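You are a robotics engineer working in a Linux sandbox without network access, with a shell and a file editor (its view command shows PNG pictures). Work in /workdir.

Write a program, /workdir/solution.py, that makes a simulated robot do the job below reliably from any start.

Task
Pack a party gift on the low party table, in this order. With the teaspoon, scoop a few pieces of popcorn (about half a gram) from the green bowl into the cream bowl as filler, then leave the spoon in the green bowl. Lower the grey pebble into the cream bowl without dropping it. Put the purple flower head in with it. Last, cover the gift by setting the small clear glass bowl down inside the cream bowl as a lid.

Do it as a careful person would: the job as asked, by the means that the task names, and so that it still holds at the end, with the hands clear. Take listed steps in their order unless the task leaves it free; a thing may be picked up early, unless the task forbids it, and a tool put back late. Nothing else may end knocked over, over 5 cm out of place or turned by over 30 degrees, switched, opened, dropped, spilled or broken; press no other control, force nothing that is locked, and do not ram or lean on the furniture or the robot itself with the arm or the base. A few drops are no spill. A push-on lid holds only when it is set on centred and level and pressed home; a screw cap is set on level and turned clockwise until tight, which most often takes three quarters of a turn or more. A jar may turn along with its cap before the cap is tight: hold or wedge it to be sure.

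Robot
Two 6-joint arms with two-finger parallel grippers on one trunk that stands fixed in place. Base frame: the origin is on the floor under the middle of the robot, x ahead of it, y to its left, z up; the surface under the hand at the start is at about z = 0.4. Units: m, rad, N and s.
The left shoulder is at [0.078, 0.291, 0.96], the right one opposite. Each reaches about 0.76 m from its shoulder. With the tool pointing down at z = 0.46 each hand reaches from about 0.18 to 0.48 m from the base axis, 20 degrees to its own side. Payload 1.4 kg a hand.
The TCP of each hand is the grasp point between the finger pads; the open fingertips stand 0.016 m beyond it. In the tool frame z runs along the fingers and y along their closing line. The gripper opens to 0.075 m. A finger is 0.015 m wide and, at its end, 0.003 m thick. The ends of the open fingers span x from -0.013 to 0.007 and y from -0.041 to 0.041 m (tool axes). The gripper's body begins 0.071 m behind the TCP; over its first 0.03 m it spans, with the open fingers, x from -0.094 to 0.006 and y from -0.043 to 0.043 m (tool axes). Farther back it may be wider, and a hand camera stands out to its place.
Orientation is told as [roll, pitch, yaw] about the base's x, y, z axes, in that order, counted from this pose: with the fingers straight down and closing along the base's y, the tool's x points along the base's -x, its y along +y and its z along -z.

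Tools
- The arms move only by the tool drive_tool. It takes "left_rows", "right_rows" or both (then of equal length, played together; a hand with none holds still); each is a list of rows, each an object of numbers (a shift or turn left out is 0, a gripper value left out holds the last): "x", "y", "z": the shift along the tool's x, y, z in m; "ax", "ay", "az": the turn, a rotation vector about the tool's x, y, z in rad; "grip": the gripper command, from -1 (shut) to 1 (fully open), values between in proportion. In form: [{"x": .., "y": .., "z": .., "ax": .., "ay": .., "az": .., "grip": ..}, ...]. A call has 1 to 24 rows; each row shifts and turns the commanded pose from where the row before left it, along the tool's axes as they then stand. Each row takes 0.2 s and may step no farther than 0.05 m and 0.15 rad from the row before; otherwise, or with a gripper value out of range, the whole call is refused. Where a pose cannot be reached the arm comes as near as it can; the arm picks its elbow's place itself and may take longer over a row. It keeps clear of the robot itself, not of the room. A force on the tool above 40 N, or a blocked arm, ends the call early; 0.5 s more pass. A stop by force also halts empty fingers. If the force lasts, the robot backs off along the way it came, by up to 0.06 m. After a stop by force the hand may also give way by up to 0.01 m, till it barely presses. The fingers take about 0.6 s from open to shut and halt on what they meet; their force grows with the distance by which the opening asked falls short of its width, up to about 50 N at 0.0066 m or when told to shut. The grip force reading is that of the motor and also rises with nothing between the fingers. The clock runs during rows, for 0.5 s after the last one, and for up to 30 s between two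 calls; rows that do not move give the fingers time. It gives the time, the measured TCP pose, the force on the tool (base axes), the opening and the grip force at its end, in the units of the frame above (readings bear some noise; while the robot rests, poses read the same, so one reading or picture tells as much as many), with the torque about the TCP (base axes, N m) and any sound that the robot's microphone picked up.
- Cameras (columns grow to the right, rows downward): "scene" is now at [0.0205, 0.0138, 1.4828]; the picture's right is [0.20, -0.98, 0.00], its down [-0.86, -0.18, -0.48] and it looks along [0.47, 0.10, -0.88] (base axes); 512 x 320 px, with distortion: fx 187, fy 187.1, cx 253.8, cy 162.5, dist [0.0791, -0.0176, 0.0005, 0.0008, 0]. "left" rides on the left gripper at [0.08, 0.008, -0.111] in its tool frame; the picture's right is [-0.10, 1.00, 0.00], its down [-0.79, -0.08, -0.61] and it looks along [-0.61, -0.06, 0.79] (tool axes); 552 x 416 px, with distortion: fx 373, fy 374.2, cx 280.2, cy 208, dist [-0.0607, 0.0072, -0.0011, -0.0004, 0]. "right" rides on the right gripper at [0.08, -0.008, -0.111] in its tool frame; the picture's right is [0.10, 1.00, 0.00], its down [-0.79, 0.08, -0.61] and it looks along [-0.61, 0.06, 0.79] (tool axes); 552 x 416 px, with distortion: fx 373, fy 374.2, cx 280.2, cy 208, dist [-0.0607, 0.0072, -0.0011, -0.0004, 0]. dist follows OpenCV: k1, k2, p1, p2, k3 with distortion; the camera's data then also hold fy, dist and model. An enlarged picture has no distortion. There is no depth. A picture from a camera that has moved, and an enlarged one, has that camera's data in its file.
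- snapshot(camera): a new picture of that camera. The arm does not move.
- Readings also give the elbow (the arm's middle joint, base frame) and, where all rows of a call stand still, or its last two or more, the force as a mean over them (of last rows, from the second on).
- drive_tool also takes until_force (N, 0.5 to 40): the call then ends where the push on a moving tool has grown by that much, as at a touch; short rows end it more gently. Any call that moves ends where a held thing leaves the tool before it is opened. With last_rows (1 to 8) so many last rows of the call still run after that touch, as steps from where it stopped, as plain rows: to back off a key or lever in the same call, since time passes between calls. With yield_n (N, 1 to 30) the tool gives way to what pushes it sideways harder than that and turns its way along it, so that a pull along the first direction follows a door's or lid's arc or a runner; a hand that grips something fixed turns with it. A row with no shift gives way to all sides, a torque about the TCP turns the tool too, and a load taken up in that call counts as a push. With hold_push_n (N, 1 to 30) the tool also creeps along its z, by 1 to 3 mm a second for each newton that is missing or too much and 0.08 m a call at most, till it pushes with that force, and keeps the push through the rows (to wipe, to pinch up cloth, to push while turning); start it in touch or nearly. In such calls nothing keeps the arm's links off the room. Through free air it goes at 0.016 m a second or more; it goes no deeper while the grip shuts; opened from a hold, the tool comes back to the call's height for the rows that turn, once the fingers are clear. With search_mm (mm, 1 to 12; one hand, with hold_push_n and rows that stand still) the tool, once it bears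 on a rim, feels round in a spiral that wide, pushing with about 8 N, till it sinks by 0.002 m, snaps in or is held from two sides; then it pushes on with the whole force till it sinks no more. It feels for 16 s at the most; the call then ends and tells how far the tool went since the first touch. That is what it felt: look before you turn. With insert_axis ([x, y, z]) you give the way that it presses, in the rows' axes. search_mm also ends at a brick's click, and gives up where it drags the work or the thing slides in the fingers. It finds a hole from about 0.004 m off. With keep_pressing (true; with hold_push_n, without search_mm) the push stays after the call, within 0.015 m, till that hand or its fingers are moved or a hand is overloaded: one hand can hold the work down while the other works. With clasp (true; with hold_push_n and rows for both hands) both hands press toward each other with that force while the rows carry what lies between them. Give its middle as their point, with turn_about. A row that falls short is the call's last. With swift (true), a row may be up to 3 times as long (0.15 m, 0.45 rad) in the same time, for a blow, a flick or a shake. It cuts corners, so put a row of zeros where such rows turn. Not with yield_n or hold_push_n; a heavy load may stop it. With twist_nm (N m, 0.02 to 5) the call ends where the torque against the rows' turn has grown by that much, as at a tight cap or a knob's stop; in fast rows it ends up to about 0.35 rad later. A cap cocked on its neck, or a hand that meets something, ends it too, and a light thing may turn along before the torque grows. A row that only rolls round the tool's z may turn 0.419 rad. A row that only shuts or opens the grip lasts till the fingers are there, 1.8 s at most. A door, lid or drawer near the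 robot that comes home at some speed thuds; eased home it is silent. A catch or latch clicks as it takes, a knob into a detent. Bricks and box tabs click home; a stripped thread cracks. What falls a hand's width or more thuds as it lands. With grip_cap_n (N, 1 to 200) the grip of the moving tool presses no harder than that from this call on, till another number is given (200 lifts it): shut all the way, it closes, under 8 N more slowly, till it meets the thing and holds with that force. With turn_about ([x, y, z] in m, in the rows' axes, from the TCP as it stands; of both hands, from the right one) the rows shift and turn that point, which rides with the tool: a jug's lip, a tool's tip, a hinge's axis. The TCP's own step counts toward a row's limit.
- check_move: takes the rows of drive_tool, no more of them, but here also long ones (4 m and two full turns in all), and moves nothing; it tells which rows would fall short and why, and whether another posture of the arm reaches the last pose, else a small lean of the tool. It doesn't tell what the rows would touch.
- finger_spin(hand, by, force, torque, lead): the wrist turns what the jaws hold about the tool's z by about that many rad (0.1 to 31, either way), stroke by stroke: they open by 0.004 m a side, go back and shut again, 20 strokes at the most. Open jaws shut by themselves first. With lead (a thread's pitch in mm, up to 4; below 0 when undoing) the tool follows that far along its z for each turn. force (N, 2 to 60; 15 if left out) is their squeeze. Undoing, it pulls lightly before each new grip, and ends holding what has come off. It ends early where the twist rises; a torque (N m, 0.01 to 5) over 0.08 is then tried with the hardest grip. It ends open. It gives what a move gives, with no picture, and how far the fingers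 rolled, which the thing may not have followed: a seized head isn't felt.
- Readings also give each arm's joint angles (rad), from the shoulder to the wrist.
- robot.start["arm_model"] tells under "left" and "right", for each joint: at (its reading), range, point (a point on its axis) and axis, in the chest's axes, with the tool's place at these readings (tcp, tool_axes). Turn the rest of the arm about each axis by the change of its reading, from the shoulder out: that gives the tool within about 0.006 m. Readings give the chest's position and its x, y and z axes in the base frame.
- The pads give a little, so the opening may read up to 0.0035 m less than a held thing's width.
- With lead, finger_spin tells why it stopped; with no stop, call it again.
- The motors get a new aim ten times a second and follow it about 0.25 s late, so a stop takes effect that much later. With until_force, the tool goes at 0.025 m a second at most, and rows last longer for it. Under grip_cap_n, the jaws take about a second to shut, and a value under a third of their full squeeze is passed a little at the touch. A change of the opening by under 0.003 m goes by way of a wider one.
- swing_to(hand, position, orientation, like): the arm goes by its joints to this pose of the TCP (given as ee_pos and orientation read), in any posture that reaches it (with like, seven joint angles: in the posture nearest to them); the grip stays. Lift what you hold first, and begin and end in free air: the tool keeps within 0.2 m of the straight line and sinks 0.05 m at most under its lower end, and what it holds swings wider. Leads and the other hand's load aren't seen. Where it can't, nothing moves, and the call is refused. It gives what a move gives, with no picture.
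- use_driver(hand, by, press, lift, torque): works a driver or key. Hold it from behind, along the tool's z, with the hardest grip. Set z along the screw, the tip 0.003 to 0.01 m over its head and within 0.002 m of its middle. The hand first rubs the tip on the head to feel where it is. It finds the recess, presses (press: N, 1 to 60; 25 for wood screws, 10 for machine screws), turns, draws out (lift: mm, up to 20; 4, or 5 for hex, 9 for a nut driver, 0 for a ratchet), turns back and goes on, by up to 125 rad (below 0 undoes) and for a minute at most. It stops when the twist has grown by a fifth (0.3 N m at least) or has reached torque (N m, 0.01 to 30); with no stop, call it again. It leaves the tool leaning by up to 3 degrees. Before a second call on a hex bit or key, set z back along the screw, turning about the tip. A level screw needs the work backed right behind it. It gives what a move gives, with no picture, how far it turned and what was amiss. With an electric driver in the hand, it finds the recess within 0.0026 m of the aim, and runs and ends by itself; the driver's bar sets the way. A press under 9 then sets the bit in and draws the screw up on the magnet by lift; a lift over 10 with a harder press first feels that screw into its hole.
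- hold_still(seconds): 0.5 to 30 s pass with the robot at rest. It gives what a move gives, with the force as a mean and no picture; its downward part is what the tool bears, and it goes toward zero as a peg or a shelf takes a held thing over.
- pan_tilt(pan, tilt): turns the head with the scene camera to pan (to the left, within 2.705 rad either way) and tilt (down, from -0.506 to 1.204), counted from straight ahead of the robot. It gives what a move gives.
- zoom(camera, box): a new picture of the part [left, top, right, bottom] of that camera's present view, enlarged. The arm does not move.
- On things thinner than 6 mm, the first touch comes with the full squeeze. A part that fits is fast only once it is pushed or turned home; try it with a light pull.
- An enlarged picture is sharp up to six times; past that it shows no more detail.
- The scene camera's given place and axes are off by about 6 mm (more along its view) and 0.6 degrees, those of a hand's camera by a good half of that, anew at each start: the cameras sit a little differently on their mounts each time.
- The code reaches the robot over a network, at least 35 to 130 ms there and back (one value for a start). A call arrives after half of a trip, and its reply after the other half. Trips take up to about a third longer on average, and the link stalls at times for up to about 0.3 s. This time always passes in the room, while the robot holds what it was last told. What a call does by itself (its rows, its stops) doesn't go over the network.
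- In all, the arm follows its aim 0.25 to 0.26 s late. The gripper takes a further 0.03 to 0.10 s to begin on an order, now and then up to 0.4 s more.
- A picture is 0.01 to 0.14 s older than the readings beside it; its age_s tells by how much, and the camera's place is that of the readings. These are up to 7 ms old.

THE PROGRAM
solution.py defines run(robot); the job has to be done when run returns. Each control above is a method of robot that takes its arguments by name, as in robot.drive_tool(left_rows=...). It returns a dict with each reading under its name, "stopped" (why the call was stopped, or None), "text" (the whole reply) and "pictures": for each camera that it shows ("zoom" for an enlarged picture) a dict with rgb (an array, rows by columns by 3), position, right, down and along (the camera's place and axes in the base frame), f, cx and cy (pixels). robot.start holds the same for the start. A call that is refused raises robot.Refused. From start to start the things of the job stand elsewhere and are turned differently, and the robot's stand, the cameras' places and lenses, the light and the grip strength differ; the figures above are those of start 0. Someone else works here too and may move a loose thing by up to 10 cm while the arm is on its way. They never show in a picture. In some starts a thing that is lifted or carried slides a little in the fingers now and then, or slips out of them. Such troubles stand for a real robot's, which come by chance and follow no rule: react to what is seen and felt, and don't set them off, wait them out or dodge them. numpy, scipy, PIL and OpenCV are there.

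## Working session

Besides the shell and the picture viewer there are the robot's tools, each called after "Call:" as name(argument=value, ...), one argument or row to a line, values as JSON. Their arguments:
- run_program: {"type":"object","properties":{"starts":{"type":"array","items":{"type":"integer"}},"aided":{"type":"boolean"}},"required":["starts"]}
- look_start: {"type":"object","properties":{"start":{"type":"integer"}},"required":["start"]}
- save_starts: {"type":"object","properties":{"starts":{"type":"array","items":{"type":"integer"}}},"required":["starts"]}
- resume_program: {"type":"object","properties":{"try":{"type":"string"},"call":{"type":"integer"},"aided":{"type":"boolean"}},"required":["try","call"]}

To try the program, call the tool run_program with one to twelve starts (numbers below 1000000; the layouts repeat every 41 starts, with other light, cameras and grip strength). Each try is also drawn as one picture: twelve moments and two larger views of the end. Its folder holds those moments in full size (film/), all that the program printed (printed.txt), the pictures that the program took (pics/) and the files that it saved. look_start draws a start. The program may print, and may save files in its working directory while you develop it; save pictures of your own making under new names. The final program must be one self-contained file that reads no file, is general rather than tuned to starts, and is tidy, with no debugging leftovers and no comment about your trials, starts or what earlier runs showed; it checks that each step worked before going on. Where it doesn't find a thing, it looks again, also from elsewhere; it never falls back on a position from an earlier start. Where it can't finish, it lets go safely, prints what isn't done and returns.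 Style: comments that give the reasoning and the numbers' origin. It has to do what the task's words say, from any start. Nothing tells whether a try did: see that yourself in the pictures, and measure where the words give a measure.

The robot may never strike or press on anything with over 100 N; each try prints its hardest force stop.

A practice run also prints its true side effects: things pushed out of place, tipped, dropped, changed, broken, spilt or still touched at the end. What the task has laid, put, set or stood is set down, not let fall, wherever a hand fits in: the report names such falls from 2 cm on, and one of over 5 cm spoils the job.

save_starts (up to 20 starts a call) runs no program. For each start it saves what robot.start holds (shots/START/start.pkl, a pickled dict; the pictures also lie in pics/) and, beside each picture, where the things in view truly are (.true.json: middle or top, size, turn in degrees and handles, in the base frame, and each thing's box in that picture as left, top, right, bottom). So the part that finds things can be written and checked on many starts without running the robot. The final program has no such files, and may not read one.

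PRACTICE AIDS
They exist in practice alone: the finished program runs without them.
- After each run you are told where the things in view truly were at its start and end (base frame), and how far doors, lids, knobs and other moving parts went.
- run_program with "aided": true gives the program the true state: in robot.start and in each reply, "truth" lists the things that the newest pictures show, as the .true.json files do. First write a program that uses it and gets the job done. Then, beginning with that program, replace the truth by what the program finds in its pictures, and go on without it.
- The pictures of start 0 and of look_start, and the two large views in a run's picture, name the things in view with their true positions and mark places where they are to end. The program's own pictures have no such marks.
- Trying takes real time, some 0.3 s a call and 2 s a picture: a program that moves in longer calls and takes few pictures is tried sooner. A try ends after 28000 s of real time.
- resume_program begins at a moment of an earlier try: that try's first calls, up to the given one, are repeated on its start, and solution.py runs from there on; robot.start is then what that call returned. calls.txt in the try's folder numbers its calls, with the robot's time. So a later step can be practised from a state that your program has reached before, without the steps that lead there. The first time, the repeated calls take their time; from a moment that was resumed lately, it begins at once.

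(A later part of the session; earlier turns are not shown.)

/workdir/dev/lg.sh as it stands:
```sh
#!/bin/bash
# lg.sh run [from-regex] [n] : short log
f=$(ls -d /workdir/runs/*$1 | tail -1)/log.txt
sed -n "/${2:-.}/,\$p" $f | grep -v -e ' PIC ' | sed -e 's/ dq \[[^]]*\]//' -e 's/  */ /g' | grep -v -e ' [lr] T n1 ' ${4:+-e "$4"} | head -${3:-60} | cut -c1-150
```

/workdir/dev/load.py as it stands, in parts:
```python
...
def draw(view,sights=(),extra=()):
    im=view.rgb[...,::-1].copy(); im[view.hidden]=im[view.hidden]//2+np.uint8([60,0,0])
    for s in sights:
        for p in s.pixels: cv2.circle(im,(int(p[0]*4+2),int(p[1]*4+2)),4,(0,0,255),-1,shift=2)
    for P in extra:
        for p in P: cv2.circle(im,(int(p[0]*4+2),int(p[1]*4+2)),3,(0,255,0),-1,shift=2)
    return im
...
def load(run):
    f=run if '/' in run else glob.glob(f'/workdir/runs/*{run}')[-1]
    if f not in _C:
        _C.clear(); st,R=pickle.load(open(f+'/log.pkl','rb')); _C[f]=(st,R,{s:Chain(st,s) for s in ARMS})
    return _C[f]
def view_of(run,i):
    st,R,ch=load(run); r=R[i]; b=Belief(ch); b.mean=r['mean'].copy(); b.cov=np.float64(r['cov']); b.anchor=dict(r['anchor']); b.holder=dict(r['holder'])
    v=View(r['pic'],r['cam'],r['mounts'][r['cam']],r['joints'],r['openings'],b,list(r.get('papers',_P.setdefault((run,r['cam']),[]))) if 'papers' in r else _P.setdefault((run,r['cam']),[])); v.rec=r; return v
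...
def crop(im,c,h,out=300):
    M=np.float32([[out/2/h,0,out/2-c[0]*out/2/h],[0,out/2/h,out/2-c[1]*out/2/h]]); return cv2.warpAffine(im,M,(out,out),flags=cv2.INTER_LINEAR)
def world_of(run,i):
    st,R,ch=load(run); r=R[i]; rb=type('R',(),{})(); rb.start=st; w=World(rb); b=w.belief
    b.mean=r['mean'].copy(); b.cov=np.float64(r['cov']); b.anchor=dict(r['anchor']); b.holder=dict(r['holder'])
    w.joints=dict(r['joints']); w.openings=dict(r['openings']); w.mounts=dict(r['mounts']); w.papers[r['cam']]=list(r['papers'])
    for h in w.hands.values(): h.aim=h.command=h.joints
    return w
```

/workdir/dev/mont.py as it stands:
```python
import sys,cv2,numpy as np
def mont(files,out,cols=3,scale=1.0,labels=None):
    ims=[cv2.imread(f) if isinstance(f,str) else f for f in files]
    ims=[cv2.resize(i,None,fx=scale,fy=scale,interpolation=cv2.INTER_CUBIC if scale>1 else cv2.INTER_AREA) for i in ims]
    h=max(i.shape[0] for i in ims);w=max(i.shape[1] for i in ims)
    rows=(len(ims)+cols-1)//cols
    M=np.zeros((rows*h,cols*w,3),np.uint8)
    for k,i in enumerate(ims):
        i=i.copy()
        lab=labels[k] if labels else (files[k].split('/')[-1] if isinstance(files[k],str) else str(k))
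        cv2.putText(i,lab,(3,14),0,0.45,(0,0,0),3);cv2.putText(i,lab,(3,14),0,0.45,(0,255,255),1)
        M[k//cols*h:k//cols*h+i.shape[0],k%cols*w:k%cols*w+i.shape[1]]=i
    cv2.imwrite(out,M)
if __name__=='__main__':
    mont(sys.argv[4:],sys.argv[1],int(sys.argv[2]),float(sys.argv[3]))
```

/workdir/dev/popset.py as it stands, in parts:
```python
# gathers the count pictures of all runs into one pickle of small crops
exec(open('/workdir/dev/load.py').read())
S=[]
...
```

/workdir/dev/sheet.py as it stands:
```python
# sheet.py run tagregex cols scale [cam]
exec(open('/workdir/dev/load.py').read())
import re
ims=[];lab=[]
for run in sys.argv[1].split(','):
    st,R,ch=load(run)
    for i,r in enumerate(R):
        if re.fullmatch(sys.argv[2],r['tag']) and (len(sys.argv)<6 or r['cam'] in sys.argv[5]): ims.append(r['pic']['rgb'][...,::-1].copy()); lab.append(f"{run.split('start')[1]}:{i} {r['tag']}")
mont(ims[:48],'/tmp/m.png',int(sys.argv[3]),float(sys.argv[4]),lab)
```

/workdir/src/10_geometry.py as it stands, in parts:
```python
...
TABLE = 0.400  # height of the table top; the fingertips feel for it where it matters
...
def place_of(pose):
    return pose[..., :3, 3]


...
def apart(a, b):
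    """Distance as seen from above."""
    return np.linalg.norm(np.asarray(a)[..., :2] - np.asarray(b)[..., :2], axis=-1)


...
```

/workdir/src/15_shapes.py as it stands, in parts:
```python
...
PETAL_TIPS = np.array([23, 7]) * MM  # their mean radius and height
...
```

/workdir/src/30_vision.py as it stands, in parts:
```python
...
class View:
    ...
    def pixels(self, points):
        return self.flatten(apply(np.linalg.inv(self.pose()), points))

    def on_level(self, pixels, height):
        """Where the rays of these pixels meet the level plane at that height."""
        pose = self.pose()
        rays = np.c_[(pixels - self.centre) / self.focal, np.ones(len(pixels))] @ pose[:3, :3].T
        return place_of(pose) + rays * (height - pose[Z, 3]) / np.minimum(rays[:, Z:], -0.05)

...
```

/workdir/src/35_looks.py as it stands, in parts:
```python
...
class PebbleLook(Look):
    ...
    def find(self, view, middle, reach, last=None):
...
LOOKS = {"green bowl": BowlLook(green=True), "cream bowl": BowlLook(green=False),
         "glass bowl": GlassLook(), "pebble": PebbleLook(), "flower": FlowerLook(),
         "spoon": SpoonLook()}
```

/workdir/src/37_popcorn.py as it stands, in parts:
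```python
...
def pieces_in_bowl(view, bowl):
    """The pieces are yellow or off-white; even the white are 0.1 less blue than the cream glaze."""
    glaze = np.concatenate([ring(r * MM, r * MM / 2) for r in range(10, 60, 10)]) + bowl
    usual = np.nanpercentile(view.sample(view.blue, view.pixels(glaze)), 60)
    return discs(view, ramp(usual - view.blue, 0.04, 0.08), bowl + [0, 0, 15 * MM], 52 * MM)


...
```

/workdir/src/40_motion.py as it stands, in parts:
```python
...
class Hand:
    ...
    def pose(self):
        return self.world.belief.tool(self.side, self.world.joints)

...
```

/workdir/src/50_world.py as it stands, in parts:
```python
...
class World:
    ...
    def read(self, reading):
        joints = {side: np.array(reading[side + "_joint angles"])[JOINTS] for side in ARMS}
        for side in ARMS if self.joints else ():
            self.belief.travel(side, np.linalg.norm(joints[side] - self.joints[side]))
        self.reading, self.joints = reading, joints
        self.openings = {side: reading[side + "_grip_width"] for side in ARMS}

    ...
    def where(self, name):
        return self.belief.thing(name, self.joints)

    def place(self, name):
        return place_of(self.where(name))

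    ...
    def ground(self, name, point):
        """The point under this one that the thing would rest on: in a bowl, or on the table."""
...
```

View /tmp/m.png

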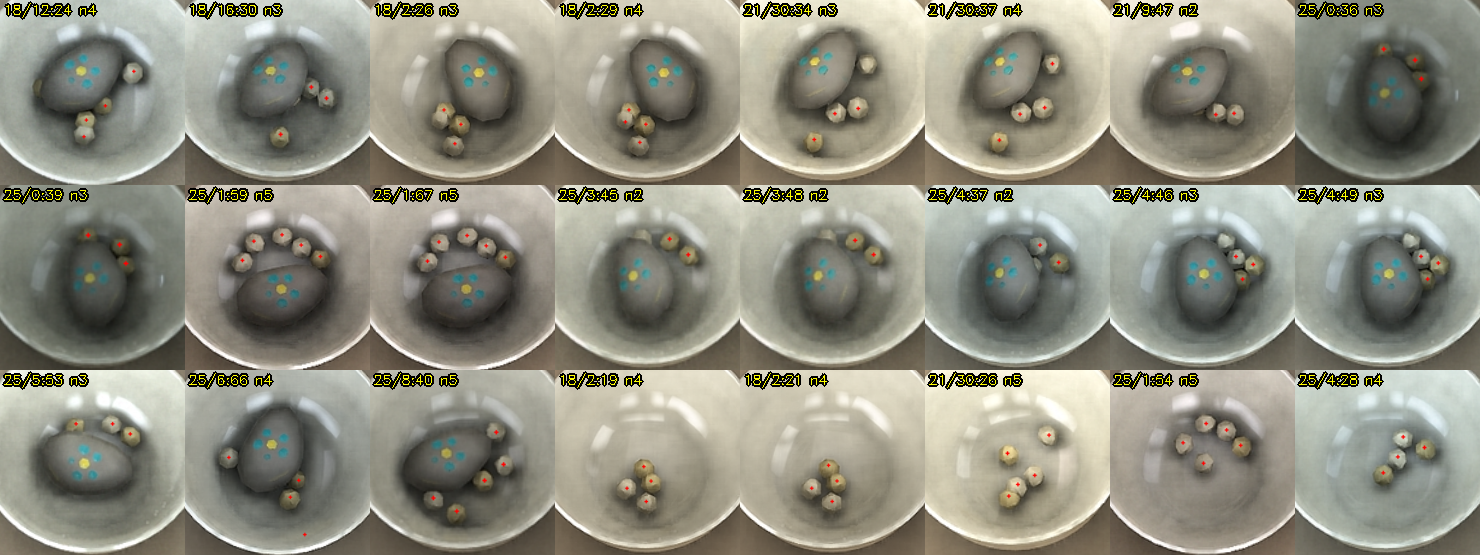

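```bash
cd /workdir; sed -i 's/bowl + \[0, 0, 15 \* MM\], 52 \* MM)/bowl + [0, 0, 15 * MM], 47 * MM)/' src/37_popcorn.py; for s in 0 3; do dev/lg.sh 025_start$s '>> take_flower' 22 ' [lr] n'; echo; done; dev/lg.sh 025_start4 '>> take_flower' 95 '>> \(has_st\|let_go\)'
```

```text
 258.2 >> take_flower
 258.2 >> inspect flower
 260.8 learn glass bowl ok shown 0.70 share 0.82 d [1.7 2.3 2. ] [-0.4 -0.2 6.3] -> [475.6 138.8 400.3] 5
 260.8 learn flower REJ shown 1.00 share 1.00 d [0. 0. 0.] [ 0. -0. -0.] -> [447.3 258.5 400. ] 0
 260.8 learn flower REJ shown 1.00 share 1.00 d [0. 0. 0.] [-0. -0. -0.] -> [442.1 267.3 400. ] 0
 262.1 l grip 68 cap 200 -> 68.4 0.1
 264.5 >> has_stayed flower
 264.5 learn glass bowl ok shown 0.47 share 0.65 d [-1.4 3.2 -2.2] [ 0. 0.2 -0.8] -> [475.3 139.4 400.3] 4
 264.5 learn flower ok shown 1.00 share 1.00 d [35.6 2.6 0.1] [ 0. -0.1 0.3] -> [477.2 270.1 400. ] 1
 264.5 NOT STAYED
 264.5 TROUBLE take_flower the flower is not where it was
 264.5 TROUBLE put_flower the flower is not where it was
 264.5 >> recover
 268.2 >> put_flower
 270.5 >> popcorn_in_cream
 270.5 learn cream bowl ok shown 1.00 share 0.98 d [-0. 0. 0.] [0. 0.1 0.3] -> [433.6 -18.2 400. ] 2
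 270.5 COUNT popcorn_in_cream 3
 270.5 >> take_flower
 270.5 >> inspect flower
 273.1 learn glass bowl ok shown 0.54 share 0.70 d [4.6 1.1 1.4] [ 0. -0.4 -0.3] -> [475.3 139.7 400.2] 4
 273.1 learn flower REJ shown 1.00 share 1.00 d [0. 0. 0.] [ 0. -0. -0.] -> [477.5 270.3 400. ] 0
 273.1 learn flower REJ shown 1.00 share 1.00 d [0. 0. 0.] [-0. -0. -0.] -> [528.4 283.4 400. ] 0

 305.2 >> take_flower
 305.2 >> inspect flower
 307.9 learn flower REJ shown 0.93 share 1.00 d [0. 0. 0.] [-0. -0. 0.] -> [541.6 311.1 400. ] 3
 307.9 learn flower REJ shown 0.93 share 1.00 d [0. 0. 0.] [-0. -0. -0.] -> [570.7 320.1 400. ] 0
 309.1 l grip 68 cap 200 -> 67.7 0.0
 312.3 >> has_stayed flower
 312.3 learn flower ok shown 0.58 share 1.00 d [-35.3 1.1 -0.2] [ 0. 0.1 -0.2] -> [535.9 321. 400. ] -0
 312.3 NOT STAYED
 312.3 TROUBLE take_flower the flower is not where it was
 312.3 TROUBLE put_flower the flower is not where it was
 312.3 >> recover
 315.9 >> put_flower
 318.5 >> popcorn_in_cream
 318.5 learn cream bowl ok shown 1.00 share 1.00 d [-0. 0. -0.] [0. 0. 0.] -> [445.7 40.7 399.9] -1
 318.5 COUNT popcorn_in_cream 2
 318.5 >> take_flower
 318.5 >> inspect flower
 321.3 learn glass bowl ok shown 0.36 share 0.94 d [12.1 9.2 3.1] [ 0.4 -1.3 -6.5] -> [476.7 204.1 400.5] -5
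 321.3 learn flower REJ shown 1.00 share 1.00 d [ 0. -0. 0.] [-0. 0. 0.] -> [533.7 320. 400. ] -1
 321.3 learn flower ok shown 1.00 share 1.00 d [ 3.1 -0.1 2.3] [ 0.2 -0.2 -5.9] -> [535. 311.7 400.3] -6
 322.4 l grip 68 cap 200 -> 67.7 0.1
 324.8 >> has_stayed flower

 267.7 >> take_flower
 267.7 >> inspect flower
 271.1 l n13 at [531.2 167.5 538.6] err [-3.5 1. 0.7] F [-8.1 2.4 5.3] w 49.3
 271.1 learn flower ok shown 1.00 share 1.00 d [-2.6 3.6 0.5] [0.1 0.1 2.1] -> [590.9 147.9 400.2] -6
 271.1 >> make_way
 274.5 l n13 at [332. 460. 699.6] err [ 3.6 -0.2 -0.6] F [ 4.9 2.5 -5.2] w 49.3
 274.5 >> take_glass
 274.5 >> inspect glass bowl
 277.4 l n11 at [463.5 184.7 553.7] err [-6. -0.5 3.6] F [-8.1 2.7 5. ] w 49.3
 277.4 learn cream bowl ok shown 0.57 share 1.00 d [ 0.1 1.7 -1. ] [0.1 0.1 0.1] -> [440.3 20.9 399.6] 1
 277.4 learn glass bowl ok shown 0.90 share 0.91 d [ 1.3 -0.1 1.4] [ 0.2 -0.2 -1.8] -> [481. 180.4 400.6] 2
 278.7 l grip 28 cap 200 -> 28.2 0.0
 282.2 l n15 at [426.8 196.6 487.2] err [ 4.9 -1.4 -2.2] F [-1.1 0. 3.9] w 28.2
 282.2 learn glass bowl ok shown 0.63 share 0.88 d [-1.1 1.6 0.8] [-0.4 -0.2 1.7] -> [481. 180.4 400.7] 3
 283.8 l n4 at [410.3 200.3 457.4] err [-1.3 2.1 0.6] F [ 0.9 -0.2 4.2] w 28.2
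 284.8 l n2 at [413.2 197. 456.2] err [ 1.6 -1.1 -0.5] F [0.2 1.6 2. ] w 28.2
 285.8 l n2 at [410.8 198.2 457.4] err [-0.9 0.1 0.7] F [ 1.1 1.9 -5.6] w 28.2
 287.6 l n6 at [423.4 195.7 439.9] err [ 2.5 -0.2 0.8] F [-1.5 -0.5 4. ] w 28.2
 288.5 l grip 0 cap 200 -> 3.3 53.9
 289.7 l n3 at [409.9 201.2 442.3] err [-10.8 4.6 -5.3] F [ 0. 0. -7.] w 3.3
 289.7 >> rake_flower
 294.9 l n23 at [548.5 173.3 519.5] err [-5.8 -0.5 3.1] F [-6.9 2.2 4. ] w 3.3
 296.2 l n4 at [559.1 172.7 495.4] err [ 4.3 -0.3 0. ] F [-9.9 2. 6.4] w 3.3
 297.4 l n3 at [550.8 173.6 491. ] err [-3.9 0.6 -4.6] F [ 5.2 -2.1 -6.2] w 3.3
 299.0 l n5 at [554. 174.1 496.5] err [-0.7 1.1 1. ] F [-1.3 1.1 -2.2] w 3.3
 299.9 l n2 at [556.2 171.1 496.2] err [ 1.5 -1.9 0.7] F [ 0.3 1. -0.8] w 3.3
 301.4 l n4 at [557.1 174. 483.4] err [2.4 1.1 2.8] F [ 0.3 -0.5 -2.4] w 3.3
 306.8 TOUCH False tip 52.4 load 6.6
 310.1 l T n14 at [490.1 185.1 467.3] err [ 0.3 0.5 -1.8] F [ 4.2 0.1 -5.6] w 3.3
 312.1 l n7 at [489.4 185.4 515.5] err [-0.7 0.3 -1.8] F [ 4.8 -2.7 -7.4] w 3.3
 315.3 l n13 at [369.9 185.8 516.4] err [0.5 0.3 0.9] F [-0.2 -0.5 2.4] w 3.3
 315.3 HELD glass bowl true-believed [1. 0.1 4.7] yaw 170.0 -9 tilt 11 17 w 3.3
 315.3 learn flower ok shown 1.00 share 1.00 d [ 65.1 -10.3 0. ] [ 0. -0. -1.8] -> [588.7 148.2 400. ] -2
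 315.3 >> rake_flower
 319.2 l n16 at [552.7 172.2 519.1] err [ 0.4 -0.9 2.8] F [-11.7 3.2 7.7] w 3.3
 320.6 l n4 at [552.6 173.5 494.7] err [ 0.2 0.4 -0.6] F [-8.1 2.3 5. ] w 3.3
 321.9 l n4 at [553.8 173.1 479.8] err [ 1.4 0.1 -0.5] F [ 1.7 -1.3 -2. ] w 3.3
 327.5 TOUCH False tip 48.5 load 2.3
 330.8 l T n14 at [489.4 182.2 465.9] err [ 0.7 -0.8 0.1] F [ 3.2 -0.6 -5.7] w 3.3
 332.8 l n7 at [491. 180.2 514.1] err [ 1.5 -2. -1.9] F [ 3. -0.5 -6. ] w 3.3
 336.0 l n13 at [367.6 182. 513.5] err [-3.4 1.8 -0.6] F [-0.2 0.9 3.3] w 3.3
 336.0 HELD glass bowl true-believed [1.5 1.5 5.1] yaw 171.0 -9 tilt 11 17 w 3.3
 336.0 >> set_down
 339.5 l n14 at [439.8 290.1 469. ] err [ 0.7 -3.9 -0.6] F [-0.1 0.1 2. ] w 3.3
 340.5 l n2 at [436.5 293.5 458. ] err [-2.7 -0.5 -2.6] F [-1.7 -0.9 2.7] w 3.3
 341.6 l n3 at [440.7 294.6 462.4] err [1.5 0.7 1.8] F [ 0. -0.7 -4.3] w 3.3
 342.6 l n2 at [445. 292.1 462.7] err [ 5.8 -1.8 2.2] F [0.1 0.8 2.4] w 3.3
 344.2 l n5 at [434.9 295.5 458.5] err [-4.3 1.6 -2.2] F [0.7 0.5 0.5] w 3.3
 345.5 l n4 at [442. 293.3 447.2] err [ 2.8 -0.7 1.7] F [-1.8 0.9 4.6] w 3.3
 351.6 TOUCH True tip 19.5 load -2.7
 352.6 l grip 19 cap 200 -> 19.1 0.1
 355.2 l n10 at [442.8 293.6 487.6] err [ 6.9 -0.3 5.4] F [ 0.7 0.3 -2.5] w 19.1
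 355.2 >> inspect flower
 359.6 l n19 at [503.5 164.3 513.3] err [-0.5 -1. -1.5] F [-10.1 3.1 7.4] w 19.1
 359.6 learn cream bowl ok shown 0.31 share 1.00 d [-0.8 -0.4 -0.9] [0.1 0.1 0.1] -> [440.6 20.6 399.5] 1
 359.6 learn flower ok shown 1.00 share 1.00 d [10.6 -4. -0. ] [-0. -0. 2.1] -> [534.2 154.1 400. ] 2
 361.1 l grip 68 cap 200 -> 67.8 0.1
 363.8 l n11 at [521.6 158.5 466.7] err [-4.9 2.5 0.6] F [-3.3 0.8 5.3] w 67.8
 363.8 learn flower ok shown 1.00 share 1.00 d [-2. 3.9 -0.1] [ 0.2 -0.1 0.7] -> [532.2 155. 400.2] 3
 365.2 l n3 at [517.7 158.8 440.5] err [ 3.7 -1.9 1.6] F [-4.2 2.1 7.8] w 67.8
 366.3 l n3 at [514.8 161.9 438. ] err [ 0.7 1.5 -1.1] F [-1.8 -0.6 0.9] w 67.8
 367.3 l n2 at [515.1 159.2 438.9] err [ 1. -1.2 -0.2] F [ 3.9 1. -8. ] w 67.8
 368.9 l n5 at [525.5 158.8 423.5] err [0.6 1.3 0.9] F [-3.8 1.1 5.1] w 67.8
 375.0 TOUCH True tip -4.2 
 375.7 l n1 at [522.2 159.6 413.3] err [-4.3 1.3 -3.2] F [ 2.3 -0.9 -5.6] w 67.8
 380.5 l grip 0 cap 4 -> 0.0 15.9
 381.7 l grip 68 cap 200 -> 67.3 0.0
 381.7 TROUBLE take_flower the fingers missed the flower
 381.7 TROUBLE put_flower the fingers missed the flower
 381.7 >> recover
 385.1 l n4 at [528.5 158.3 469.4] err [ 4.5 -1. 2.7] F [ 4.3 -0.4 -5.9] w 67.3
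 385.1 >> put_flower
 388.7 l n15 at [329.1 458.1 698.3] err [-0.3 -2.1 -1.7] F [ 3.3 0.8 -3.7] w 67.3
 388.7 >> popcorn_in_cream
 388.7 learn cream bowl ok shown 1.00 share 1.00 d [-0.2 0.1 0.2] [0. 0. 0.] -> [439.9 20.8 399.5] 1
 388.7 COUNT popcorn_in_cream 3
 388.7 >> take_flower
 388.7 >> inspect flower
 391.8 l n12 at [500.7 169.4 516.1] err [-2.6 4.2 3.2] F [-2. 0.9 3.1] w 67.3
 391.8 learn cream bowl ok shown 0.31 share 1.00 d [ 1.6 1.9 -0.6] [ 0.1 -0.1 0.3] -> [440. 20.8 399.5] 1
 391.8 learn flower REJ shown 1.00 share 1.00 d [ 0. -0. 0.] [ 0. 0. -0.] -> [532.2 155.1 400.2] 3
 391.8 learn flower REJ shown 1.00 share 1.00 d [ 0. 0. -0.] [-0. -0. 0.] -> [550.8 152.5 400. ] -0
 392.8 l grip 68 cap 200 -> 67.3 0.1
 395.1 l n9 at [545. 155.2 462.6] err [ 1.9 -0.9 -3.3] F [-5.9 1.4 6.8] w 67.3
 395.1 learn flower ok shown 1.00 share 1.00 d [-0.1 2.1 0.5] [-0.1 -0.1 -0.5] -> [549.9 155. 400. ] -1
 396.5 l n3 at [527.8 159. 437.6] err [-1.8 -2.4 0.2] F [-4.5 0.4 7.1] w 67.3
 397.4 l n2 at [533.1 160.8 439.5] err [ 3.5 -0.5 2.1] F [-1. 0.2 2.7] w 67.3
 398.7 l n3 at [525.9 162.6 434.2] err [-3.7 1.2 -3.2] F [-1.6 0.6 5.6] w 67.3
 400.1 l n4 at [529.2 160.9 437.6] err [-0.4 -0.4 0.2] F [-0.3 0. -2.5] w 67.3
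 401.9 l n6 at [545.9 157.8 425. ] err [3.9 0.2 2.8] F [-7.6 1.7 9.9] w 67.3
 407.9 TOUCH True tip -4.0 
 408.9 l n1 at [536.6 160.4 413.8] err [-7.2 2. -2.3] F [ 6.5 -2.3 -11.5] w 67.3
 413.7 l grip 0 cap 4 -> 0.0 41.2
 414.8 l grip 67 cap 200 -> 67.1 0.2
 414.8 TROUBLE take_flower the fingers missed the flower
```

```bash
cd /workdir; python3 dev/sheet.py 025_start0,025_start4 'take_flower/.*|make_way.*|take_flower|put_flower/make_way' 5 0.55
```

```text
(no output)
```

View /tmp/m.png

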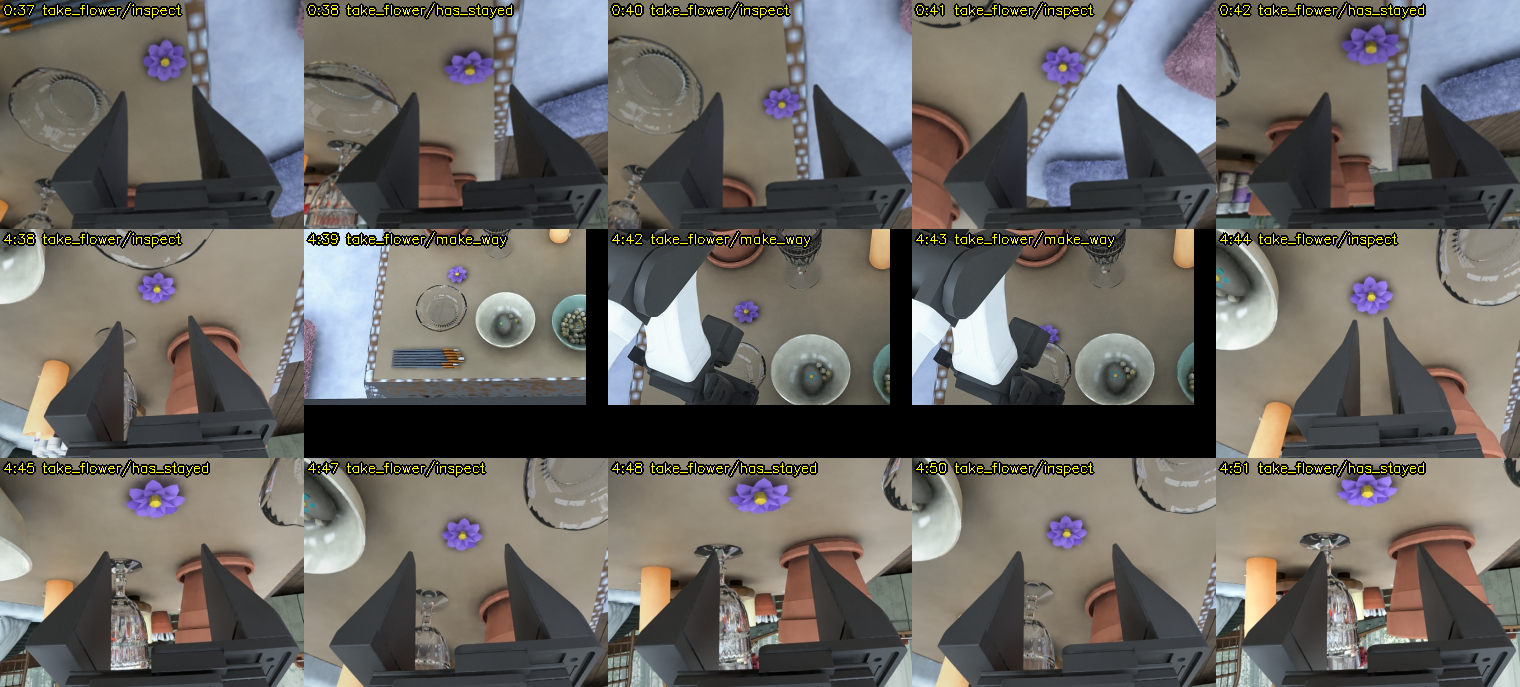

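```bash
cd /workdir; cat > /tmp/a.py <<'E'
exec(open('/workdir/dev/load.py').read())
for f in sorted(glob.glob('/workdir/runs/02[15]_start*')):
    st,R,ch=load(f)
    for i,r in enumerate(R):
        if r['tag'] in('take_flower/inspect','take_flower/has_stayed') and r['cam']=='left':
            w=world_of(f,i); v=view_of(f,i); v.belief=w.belief
            t=[t for t in r['truth'] or [] if 'flower' in t['name']]
            s=LOOKS['flower'].find(v,w.ground('flower',w.place('flower')),0.13,w.where('flower'))
            if not s: print(f[-9:],i,'none'); continue
            P=v.on_level(s.pixels,TABLE+PETAL_TIPS[1]); c=np.linalg.lstsq(np.c_[2*P[:,:2],np.ones(len(P))],(P[:,:2]**2).sum(1),rcond=None)[0]; rad=np.sqrt(c[2]+c[:2]@c[:2])
            print(f[-9:],i,r['tag'][12:15],'r %.1f'%(rad*1e3),'sd %.1f'%(apart(P,c).std()*1e3),'noise mm %.1f'%(s.noise/v.focal*np.linalg.norm(place_of(v.pose())-P[0])*1e3),'z %.0f'%((s.pose[Z,3]-TABLE)*1e3),t and t[0]['size'])
E
python3 /tmp/a.py;  dev/lg.sh 025_start3 '>> take_spoon' 26;  dev/lg.sh 025_start8 '>> take_spoon' 24; dev/lg.sh 025_start4 '>> take_spoon' 16 ' [lr] n'; dev/lg.sh 025_start7 '>> take_spoon' 16 ' [lr] n'
```

```text
1_start30 35 ins r 24.0 sd 0.5 noise mm 2.8 z 9 [0.048, 0.048, 0.012]
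1_start30 36 has r 22.9 sd 0.4 noise mm 2.5 z -1 [0.048, 0.048, 0.012]
1_start30 38 ins r 24.0 sd 0.6 noise mm 2.4 z 8 [0.048, 0.048, 0.012]
1_start30 39 ins r 24.3 sd 0.5 noise mm 2.7 z 10 [0.048, 0.048, 0.012]
1_start30 40 has r 23.7 sd 0.5 noise mm 2.9 z 1 [0.048, 0.048, 0.012]
21_start9 48 ins r 23.9 sd 0.5 noise mm 2.8 z 6 [0.048, 0.048, 0.012]
21_start9 53 ins r 23.9 sd 0.5 noise mm 2.8 z 8 [0.048, 0.048, 0.012]
21_start9 54 has r 23.5 sd 0.5 noise mm 2.9 z 1 [0.048, 0.048, 0.012]
25_start0 37 ins r 24.5 sd 0.5 noise mm 2.8 z 13 [0.048, 0.048, 0.012]
25_start0 38 has r 24.0 sd 0.5 noise mm 2.8 z 4 [0.048, 0.048, 0.012]
25_start0 40 ins r 24.5 sd 0.5 noise mm 2.8 z 14 [0.048, 0.048, 0.012]
25_start0 41 ins r 24.3 sd 0.5 noise mm 2.8 z 12 [0.048, 0.048, 0.012]
25_start0 42 has r 24.0 sd 0.5 noise mm 2.9 z 4 [0.048, 0.048, 0.012]
25_start1 60 ins r 23.7 sd 0.4 noise mm 2.9 z 6 [0.048, 0.048, 0.012]
25_start1 65 ins r 25.8 sd 0.6 noise mm 2.4 z 20 [0.048, 0.048, 0.012]
25_start1 66 has r 22.9 sd 0.4 noise mm 2.6 z -1 [0.048, 0.048, 0.012]
25_start1 68 ins r 24.9 sd 0.5 noise mm 2.8 z 15 [0.048, 0.048, 0.012]
25_start1 69 has r 22.6 sd 0.5 noise mm 2.7 z -2 [0.048, 0.048, 0.012]
25_start3 46 ins r 27.1 sd 0.8 noise mm 2.7 z 26 [0.048, 0.048, 0.012]
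25_start3 47 has r 23.0 sd 0.5 noise mm 2.4 z 0 [0.048, 0.048, 0.012]
25_start3 49 ins r 24.9 sd 0.5 noise mm 2.8 z 14 [0.048, 0.048, 0.012]
25_start3 50 has r 22.8 sd 0.4 noise mm 2.3 z -1 [0.048, 0.048, 0.012]
25_start4 38 ins r 24.0 sd 0.5 noise mm 2.9 z 7 [0.048, 0.048, 0.012]
25_start4 44 ins r 23.9 sd 0.4 noise mm 2.8 z 8 [0.048, 0.048, 0.012]
25_start4 45 has r 23.9 sd 0.6 noise mm 3.0 z 2 [0.048, 0.048, 0.012]
25_start4 47 ins r 24.0 sd 0.5 noise mm 2.8 z 7 [0.048, 0.048, 0.012]
25_start4 48 has r 23.3 sd 0.5 noise mm 3.0 z -1 [0.048, 0.048, 0.012]
25_start4 50 ins r 24.1 sd 0.5 noise mm 2.8 z 8 [0.048, 0.048, 0.012]
25_start4 51 has r 22.4 sd 0.5 noise mm 3.0 z -3 [0.048, 0.048, 0.012]
25_start5 54 ins r 24.3 sd 0.5 noise mm 2.8 z 11 [0.048, 0.048, 0.012]
25_start5 55 has r 23.7 sd 0.5 noise mm 2.9 z 2 [0.048, 0.048, 0.012]
25_start6 67 ins r 24.1 sd 0.5 noise mm 2.8 z 8 [0.048, 0.048, 0.012]
25_start6 68 has r 23.8 sd 0.5 noise mm 3.0 z 2 [0.048, 0.048, 0.012]
25_start8 41 ins r 24.3 sd 0.5 noise mm 2.9 z 9 [0.048, 0.048, 0.012]
25_start8 46 ins r 24.2 sd 0.5 noise mm 2.8 z 10 [0.048, 0.048, 0.012]
25_start8 47 has r 23.8 sd 0.5 noise mm 3.0 z 2 [0.048, 0.048, 0.012]
 32.4 >> take_spoon
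 32.4 >> inspect spoon
 35.4 r n12 at [ 515.4 -298.6 517.4] err [3.7 1.4 1.6] F [-3. -1. 3.1] w 74.9
 35.4 learn spoon ok shown 0.71 share 0.90 d [ 0.4 2.4 -1.2] [ 0.1 -0.1 0.5] -> [ 529.6 -299.3 399.9] -180
 35.4 >> shifting_plan
 35.4 >> pinch_spoon
 37.1 r grip 27 cap 200 -> 27.1 0.1
 39.7 r n10 at [ 519.4 -299.2 463.5] err [-6.5 0.8 -2.9] F [-3.9 0.7 5.3] w 27.1
 39.7 >> has_stayed spoon
 39.7 learn spoon ok shown 0.55 share 1.00 d [ 2.2 -0. -1.9] [-0.1 -0.3 0.1] -> [ 530.4 -299.4 399.8] -180
 41.8 r n3 at [ 521.7 -298.9 443.1] err [5.1 0.5 3.1] F [-4.4 0.8 6.5] w 27.1
 43.2 r n4 at [ 515.5 -298.2 439.3] err [-1.3 1.3 -0.7] F [ 3.4 0.4 -1.4] w 27.1
 44.1 r n2 at [ 519.8 -299.8 440.7] err [ 3. -0.3 0.6] F [-1.8 0.2 3.9] w 27.1
 45.3 r n3 at [ 511.8 -299.2 437.8] err [-5.2 0.4 -2. ] F [ 2.3 0.9 -4. ] w 27.1
 47.1 r n6 at [ 529.9 -300.1 424.1] err [ 3.3 -0.6 1.6] F [-6.5 0.1 8.5] w 27.1
 52.7 TOUCH True tip -4.1 
 53.6 r grip 0 cap 200 -> 0.0 40.4
 54.6 r grip 27 cap 200 -> 27.1 0.1
 54.6 TROUBLE pinch_spoon the fingers missed the spoon
 54.6 TROUBLE take_spoon the fingers missed the spoon
 54.6 TROUBLE scoop_popcorn the fingers missed the spoon
 54.6 >> recover
 58.1 r n4 at [ 535.6 -305.2 464. ] err [ 0.6 -1.9 0. ] F [ 4.7 -0.2 -6.5] w 27.1
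 58.1 >> scoop_popcorn
 58.9 l n1 at [329. 458.2 699.7] err [-1.1 -1.8 -0.5] F [-3.3 -1.5 2.1] w 74.9
 58.9 >> take_spoon
 30.1 >> take_spoon
 30.1 >> inspect spoon
 32.7 r n10 at [ 494.9 -328. 511.3] err [-2.4 -2.1 -3.6] F [-0.5 1. 0.6] w 75.0
 32.7 learn spoon ok shown 1.00 share 0.96 d [-5.7 -2.5 0.7] [-0.4 0.2 0.6] -> [ 510.9 -331. 400. ] 51
 32.7 >> pinch_spoon
 34.4 r grip 29 cap 200 -> 29.0 0.1
 37.2 r n11 at [ 495.8 -347.5 465.8] err [-2.2 0.4 -1.1] F [-1.6 1.2 1.8] w 29.0
 37.2 >> has_stayed spoon
 37.2 learn green bowl ok shown 0.49 share 1.00 d [ 0.8 -1.7 -1.5] [-0.3 0.1 -0.3] -> [ 438.8 -153.7 399.9] 1
 37.2 learn cream bowl ok shown 0.62 share 1.00 d [0.1 1.3 0.9] [ 0.3 -0. 0.1] -> [456.7 31.7 400.1] 2
 37.2 learn spoon ok shown 0.71 share 1.00 d [-2.8 -2.6 0.1] [ 0. -0.1 0.1] -> [ 511.3 -333.2 399.8] 51
 39.1 r n3 at [ 494.7 -356.1 440.4] err [2.7 1. 0.4] F [-4.9 0.9 7.3] w 29.0
 40.0 r n2 at [ 487.7 -355.7 438.2] err [-4.3 1.1 -1.7] F [ 1.2 0.5 -0.8] w 29.0
 41.4 r n4 at [ 494. -356.2 440.2] err [2. 0.6 0.3] F [-2.7 -0.3 3.7] w 29.0
 42.4 r n2 at [ 492.8 -357.7 440.1] err [ 0.8 -0.9 0.1] F [ 3.8 -1.4 -6.5] w 29.0
 44.1 r n6 at [ 501. -349.3 424.6] err [2.7 0. 2. ] F [ 0.4 -0.7 -0.5] w 29.0
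 49.6 TOUCH True tip -2.8 
 50.6 r grip 0 cap 200 -> 0.0 41.3
 51.5 r grip 29 cap 200 -> 29.0 0.0
 51.5 TROUBLE pinch_spoon the fingers missed the spoon
 51.5 TROUBLE take_spoon the fingers missed the spoon
 51.5 TROUBLE scoop_popcorn the fingers missed the spoon
 51.5 >> recover
 54.9 r n4 at [ 501.2 -351.9 462.8] err [-2.6 -0.3 -1.8] F [ 4.8 -0.2 -7. ] w 29.0
 33.1 >> take_spoon
 33.1 >> inspect spoon
 35.3 learn spoon ok shown 0.87 share 0.85 d [ 9.4 -2.1 -2.6] [-0.2 -0.6 -0.6] -> [ 403.1 -353.3 399.9] -132
 35.3 >> shifting_plan
 35.3 >> pinch_spoon
 37.2 r grip 26 cap 200 -> 26.8 0.0
 40.6 >> has_stayed spoon
 40.6 learn spoon REJ shown 1.00 share 0.88 d [ 0. -0. -0.] [ 0. -0. 0.] -> [ 403.1 -353.3 399.9] -132
 40.6 learn spoon ok shown 1.00 share 0.88 d [-1.1 -0. -0.4] [-0.1 -0.3 -0.1] -> [ 425.3 -331.3 400. ] -133
 40.6 NOT STAYED
 40.6 TROUBLE pinch_spoon the spoon is not where it was
 40.6 TROUBLE take_spoon the spoon is not where it was
 40.6 TROUBLE scoop_popcorn the spoon is not where it was
 40.6 >> recover
 44.7 >> scoop_popcorn
 45.4 >> take_spoon
 32.7 >> take_spoon
 32.7 >> inspect spoon
 34.5 learn spoon ok shown 0.94 share 0.95 d [-16.9 -6.8 -1. ] [-0.7 0.6 2.1] -> [ 392.3 -349.5 399.9] 105
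 34.5 >> shifting_plan
 34.5 >> pinch_spoon
 36.6 r grip 27 cap 200 -> 27.1 0.0
 43.0 >> has_stayed spoon
 43.0 learn green bowl ok shown 0.32 share 1.00 d [-7.1 6.5 3.3] [1.1 0.4 0.4] -> [ 460.4 -138.6 399.2] -2
 43.0 learn spoon REJ shown 0.64 share 1.00 d [ 0. -0. 0.] [-0. 0. 0.] -> [ 393.3 -349. 399.9] 105
 43.0 learn spoon ok shown 0.64 share 1.00 d [1.3 0.1 0.3] [ 0.1 -0.1 0.2] -> [ 401.8 -358.9 400.1] 104
 43.0 NOT STAYED
 43.0 TROUBLE pinch_spoon the spoon is not where it was
 43.0 TROUBLE take_spoon the spoon is not where it was
 43.0 TROUBLE scoop_popcorn the spoon is not where it was
 43.0 >> recover
 47.3 >> scoop_popcorn
```

```bash
cd /workdir; cat > /tmp/a.py <<'E'
exec(open('/workdir/dev/load.py').read())
for f in ('025_start3','025_start8','025_start4','025_start7'):
    st,R,ch=load(f); last=None
    for i,r in enumerate(R):
        t=[t for t in r['truth'] or [] if 'spoon' in t['name']]
        if t and r['t']<75 and (t[0]['centre'],t[0]['yaw'])!=last: last=(t[0]['centre'],t[0]['yaw']); print(f,i,r['t'],r['tag'],last,t[0]['tilt'])
ims=[]
for f,i in (('025_start3',46),('025_start1',65),('025_start3',49)):
    w=world_of(f,i); v=view_of(f,i); v.belief=w.belief
    s=LOOKS['flower'].find(v,w.ground('flower',w.place('flower')),0.13,w.where('flower'))
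    ims.append(crop(draw(v,[s]),s.pixels.mean(0),90,400))
mont(ims,'/tmp/m.png',3,1,['']*3)
E
python3 /tmp/a.py
```

```text
025_start3 0 6.5 find_things ([0.52, -0.312, 0.407], 179.0) 0
025_start3 13 61.2 take_spoon/inspect ([0.45, -0.319, 0.407], 180.0) 0
025_start8 0 5.3 find_things ([0.505, -0.333, 0.407], 51.0) 0
025_start8 13 58.6 take_spoon/inspect ([0.548, -0.292, 0.407], 51.0) 0
025_start4 0 6.6 find_things ([0.412, -0.345, 0.407], -133.0) 0
025_start4 12 40.6 pinch_spoon/has_stayed ([0.443, -0.314, 0.407], -133.0) 0
025_start4 13 48.5 take_spoon/inspect ([0.482, -0.275, 0.407], -133.0) 0
025_start7 0 6.0 find_things ([0.405, -0.359, 0.407], 104.0) 0
```

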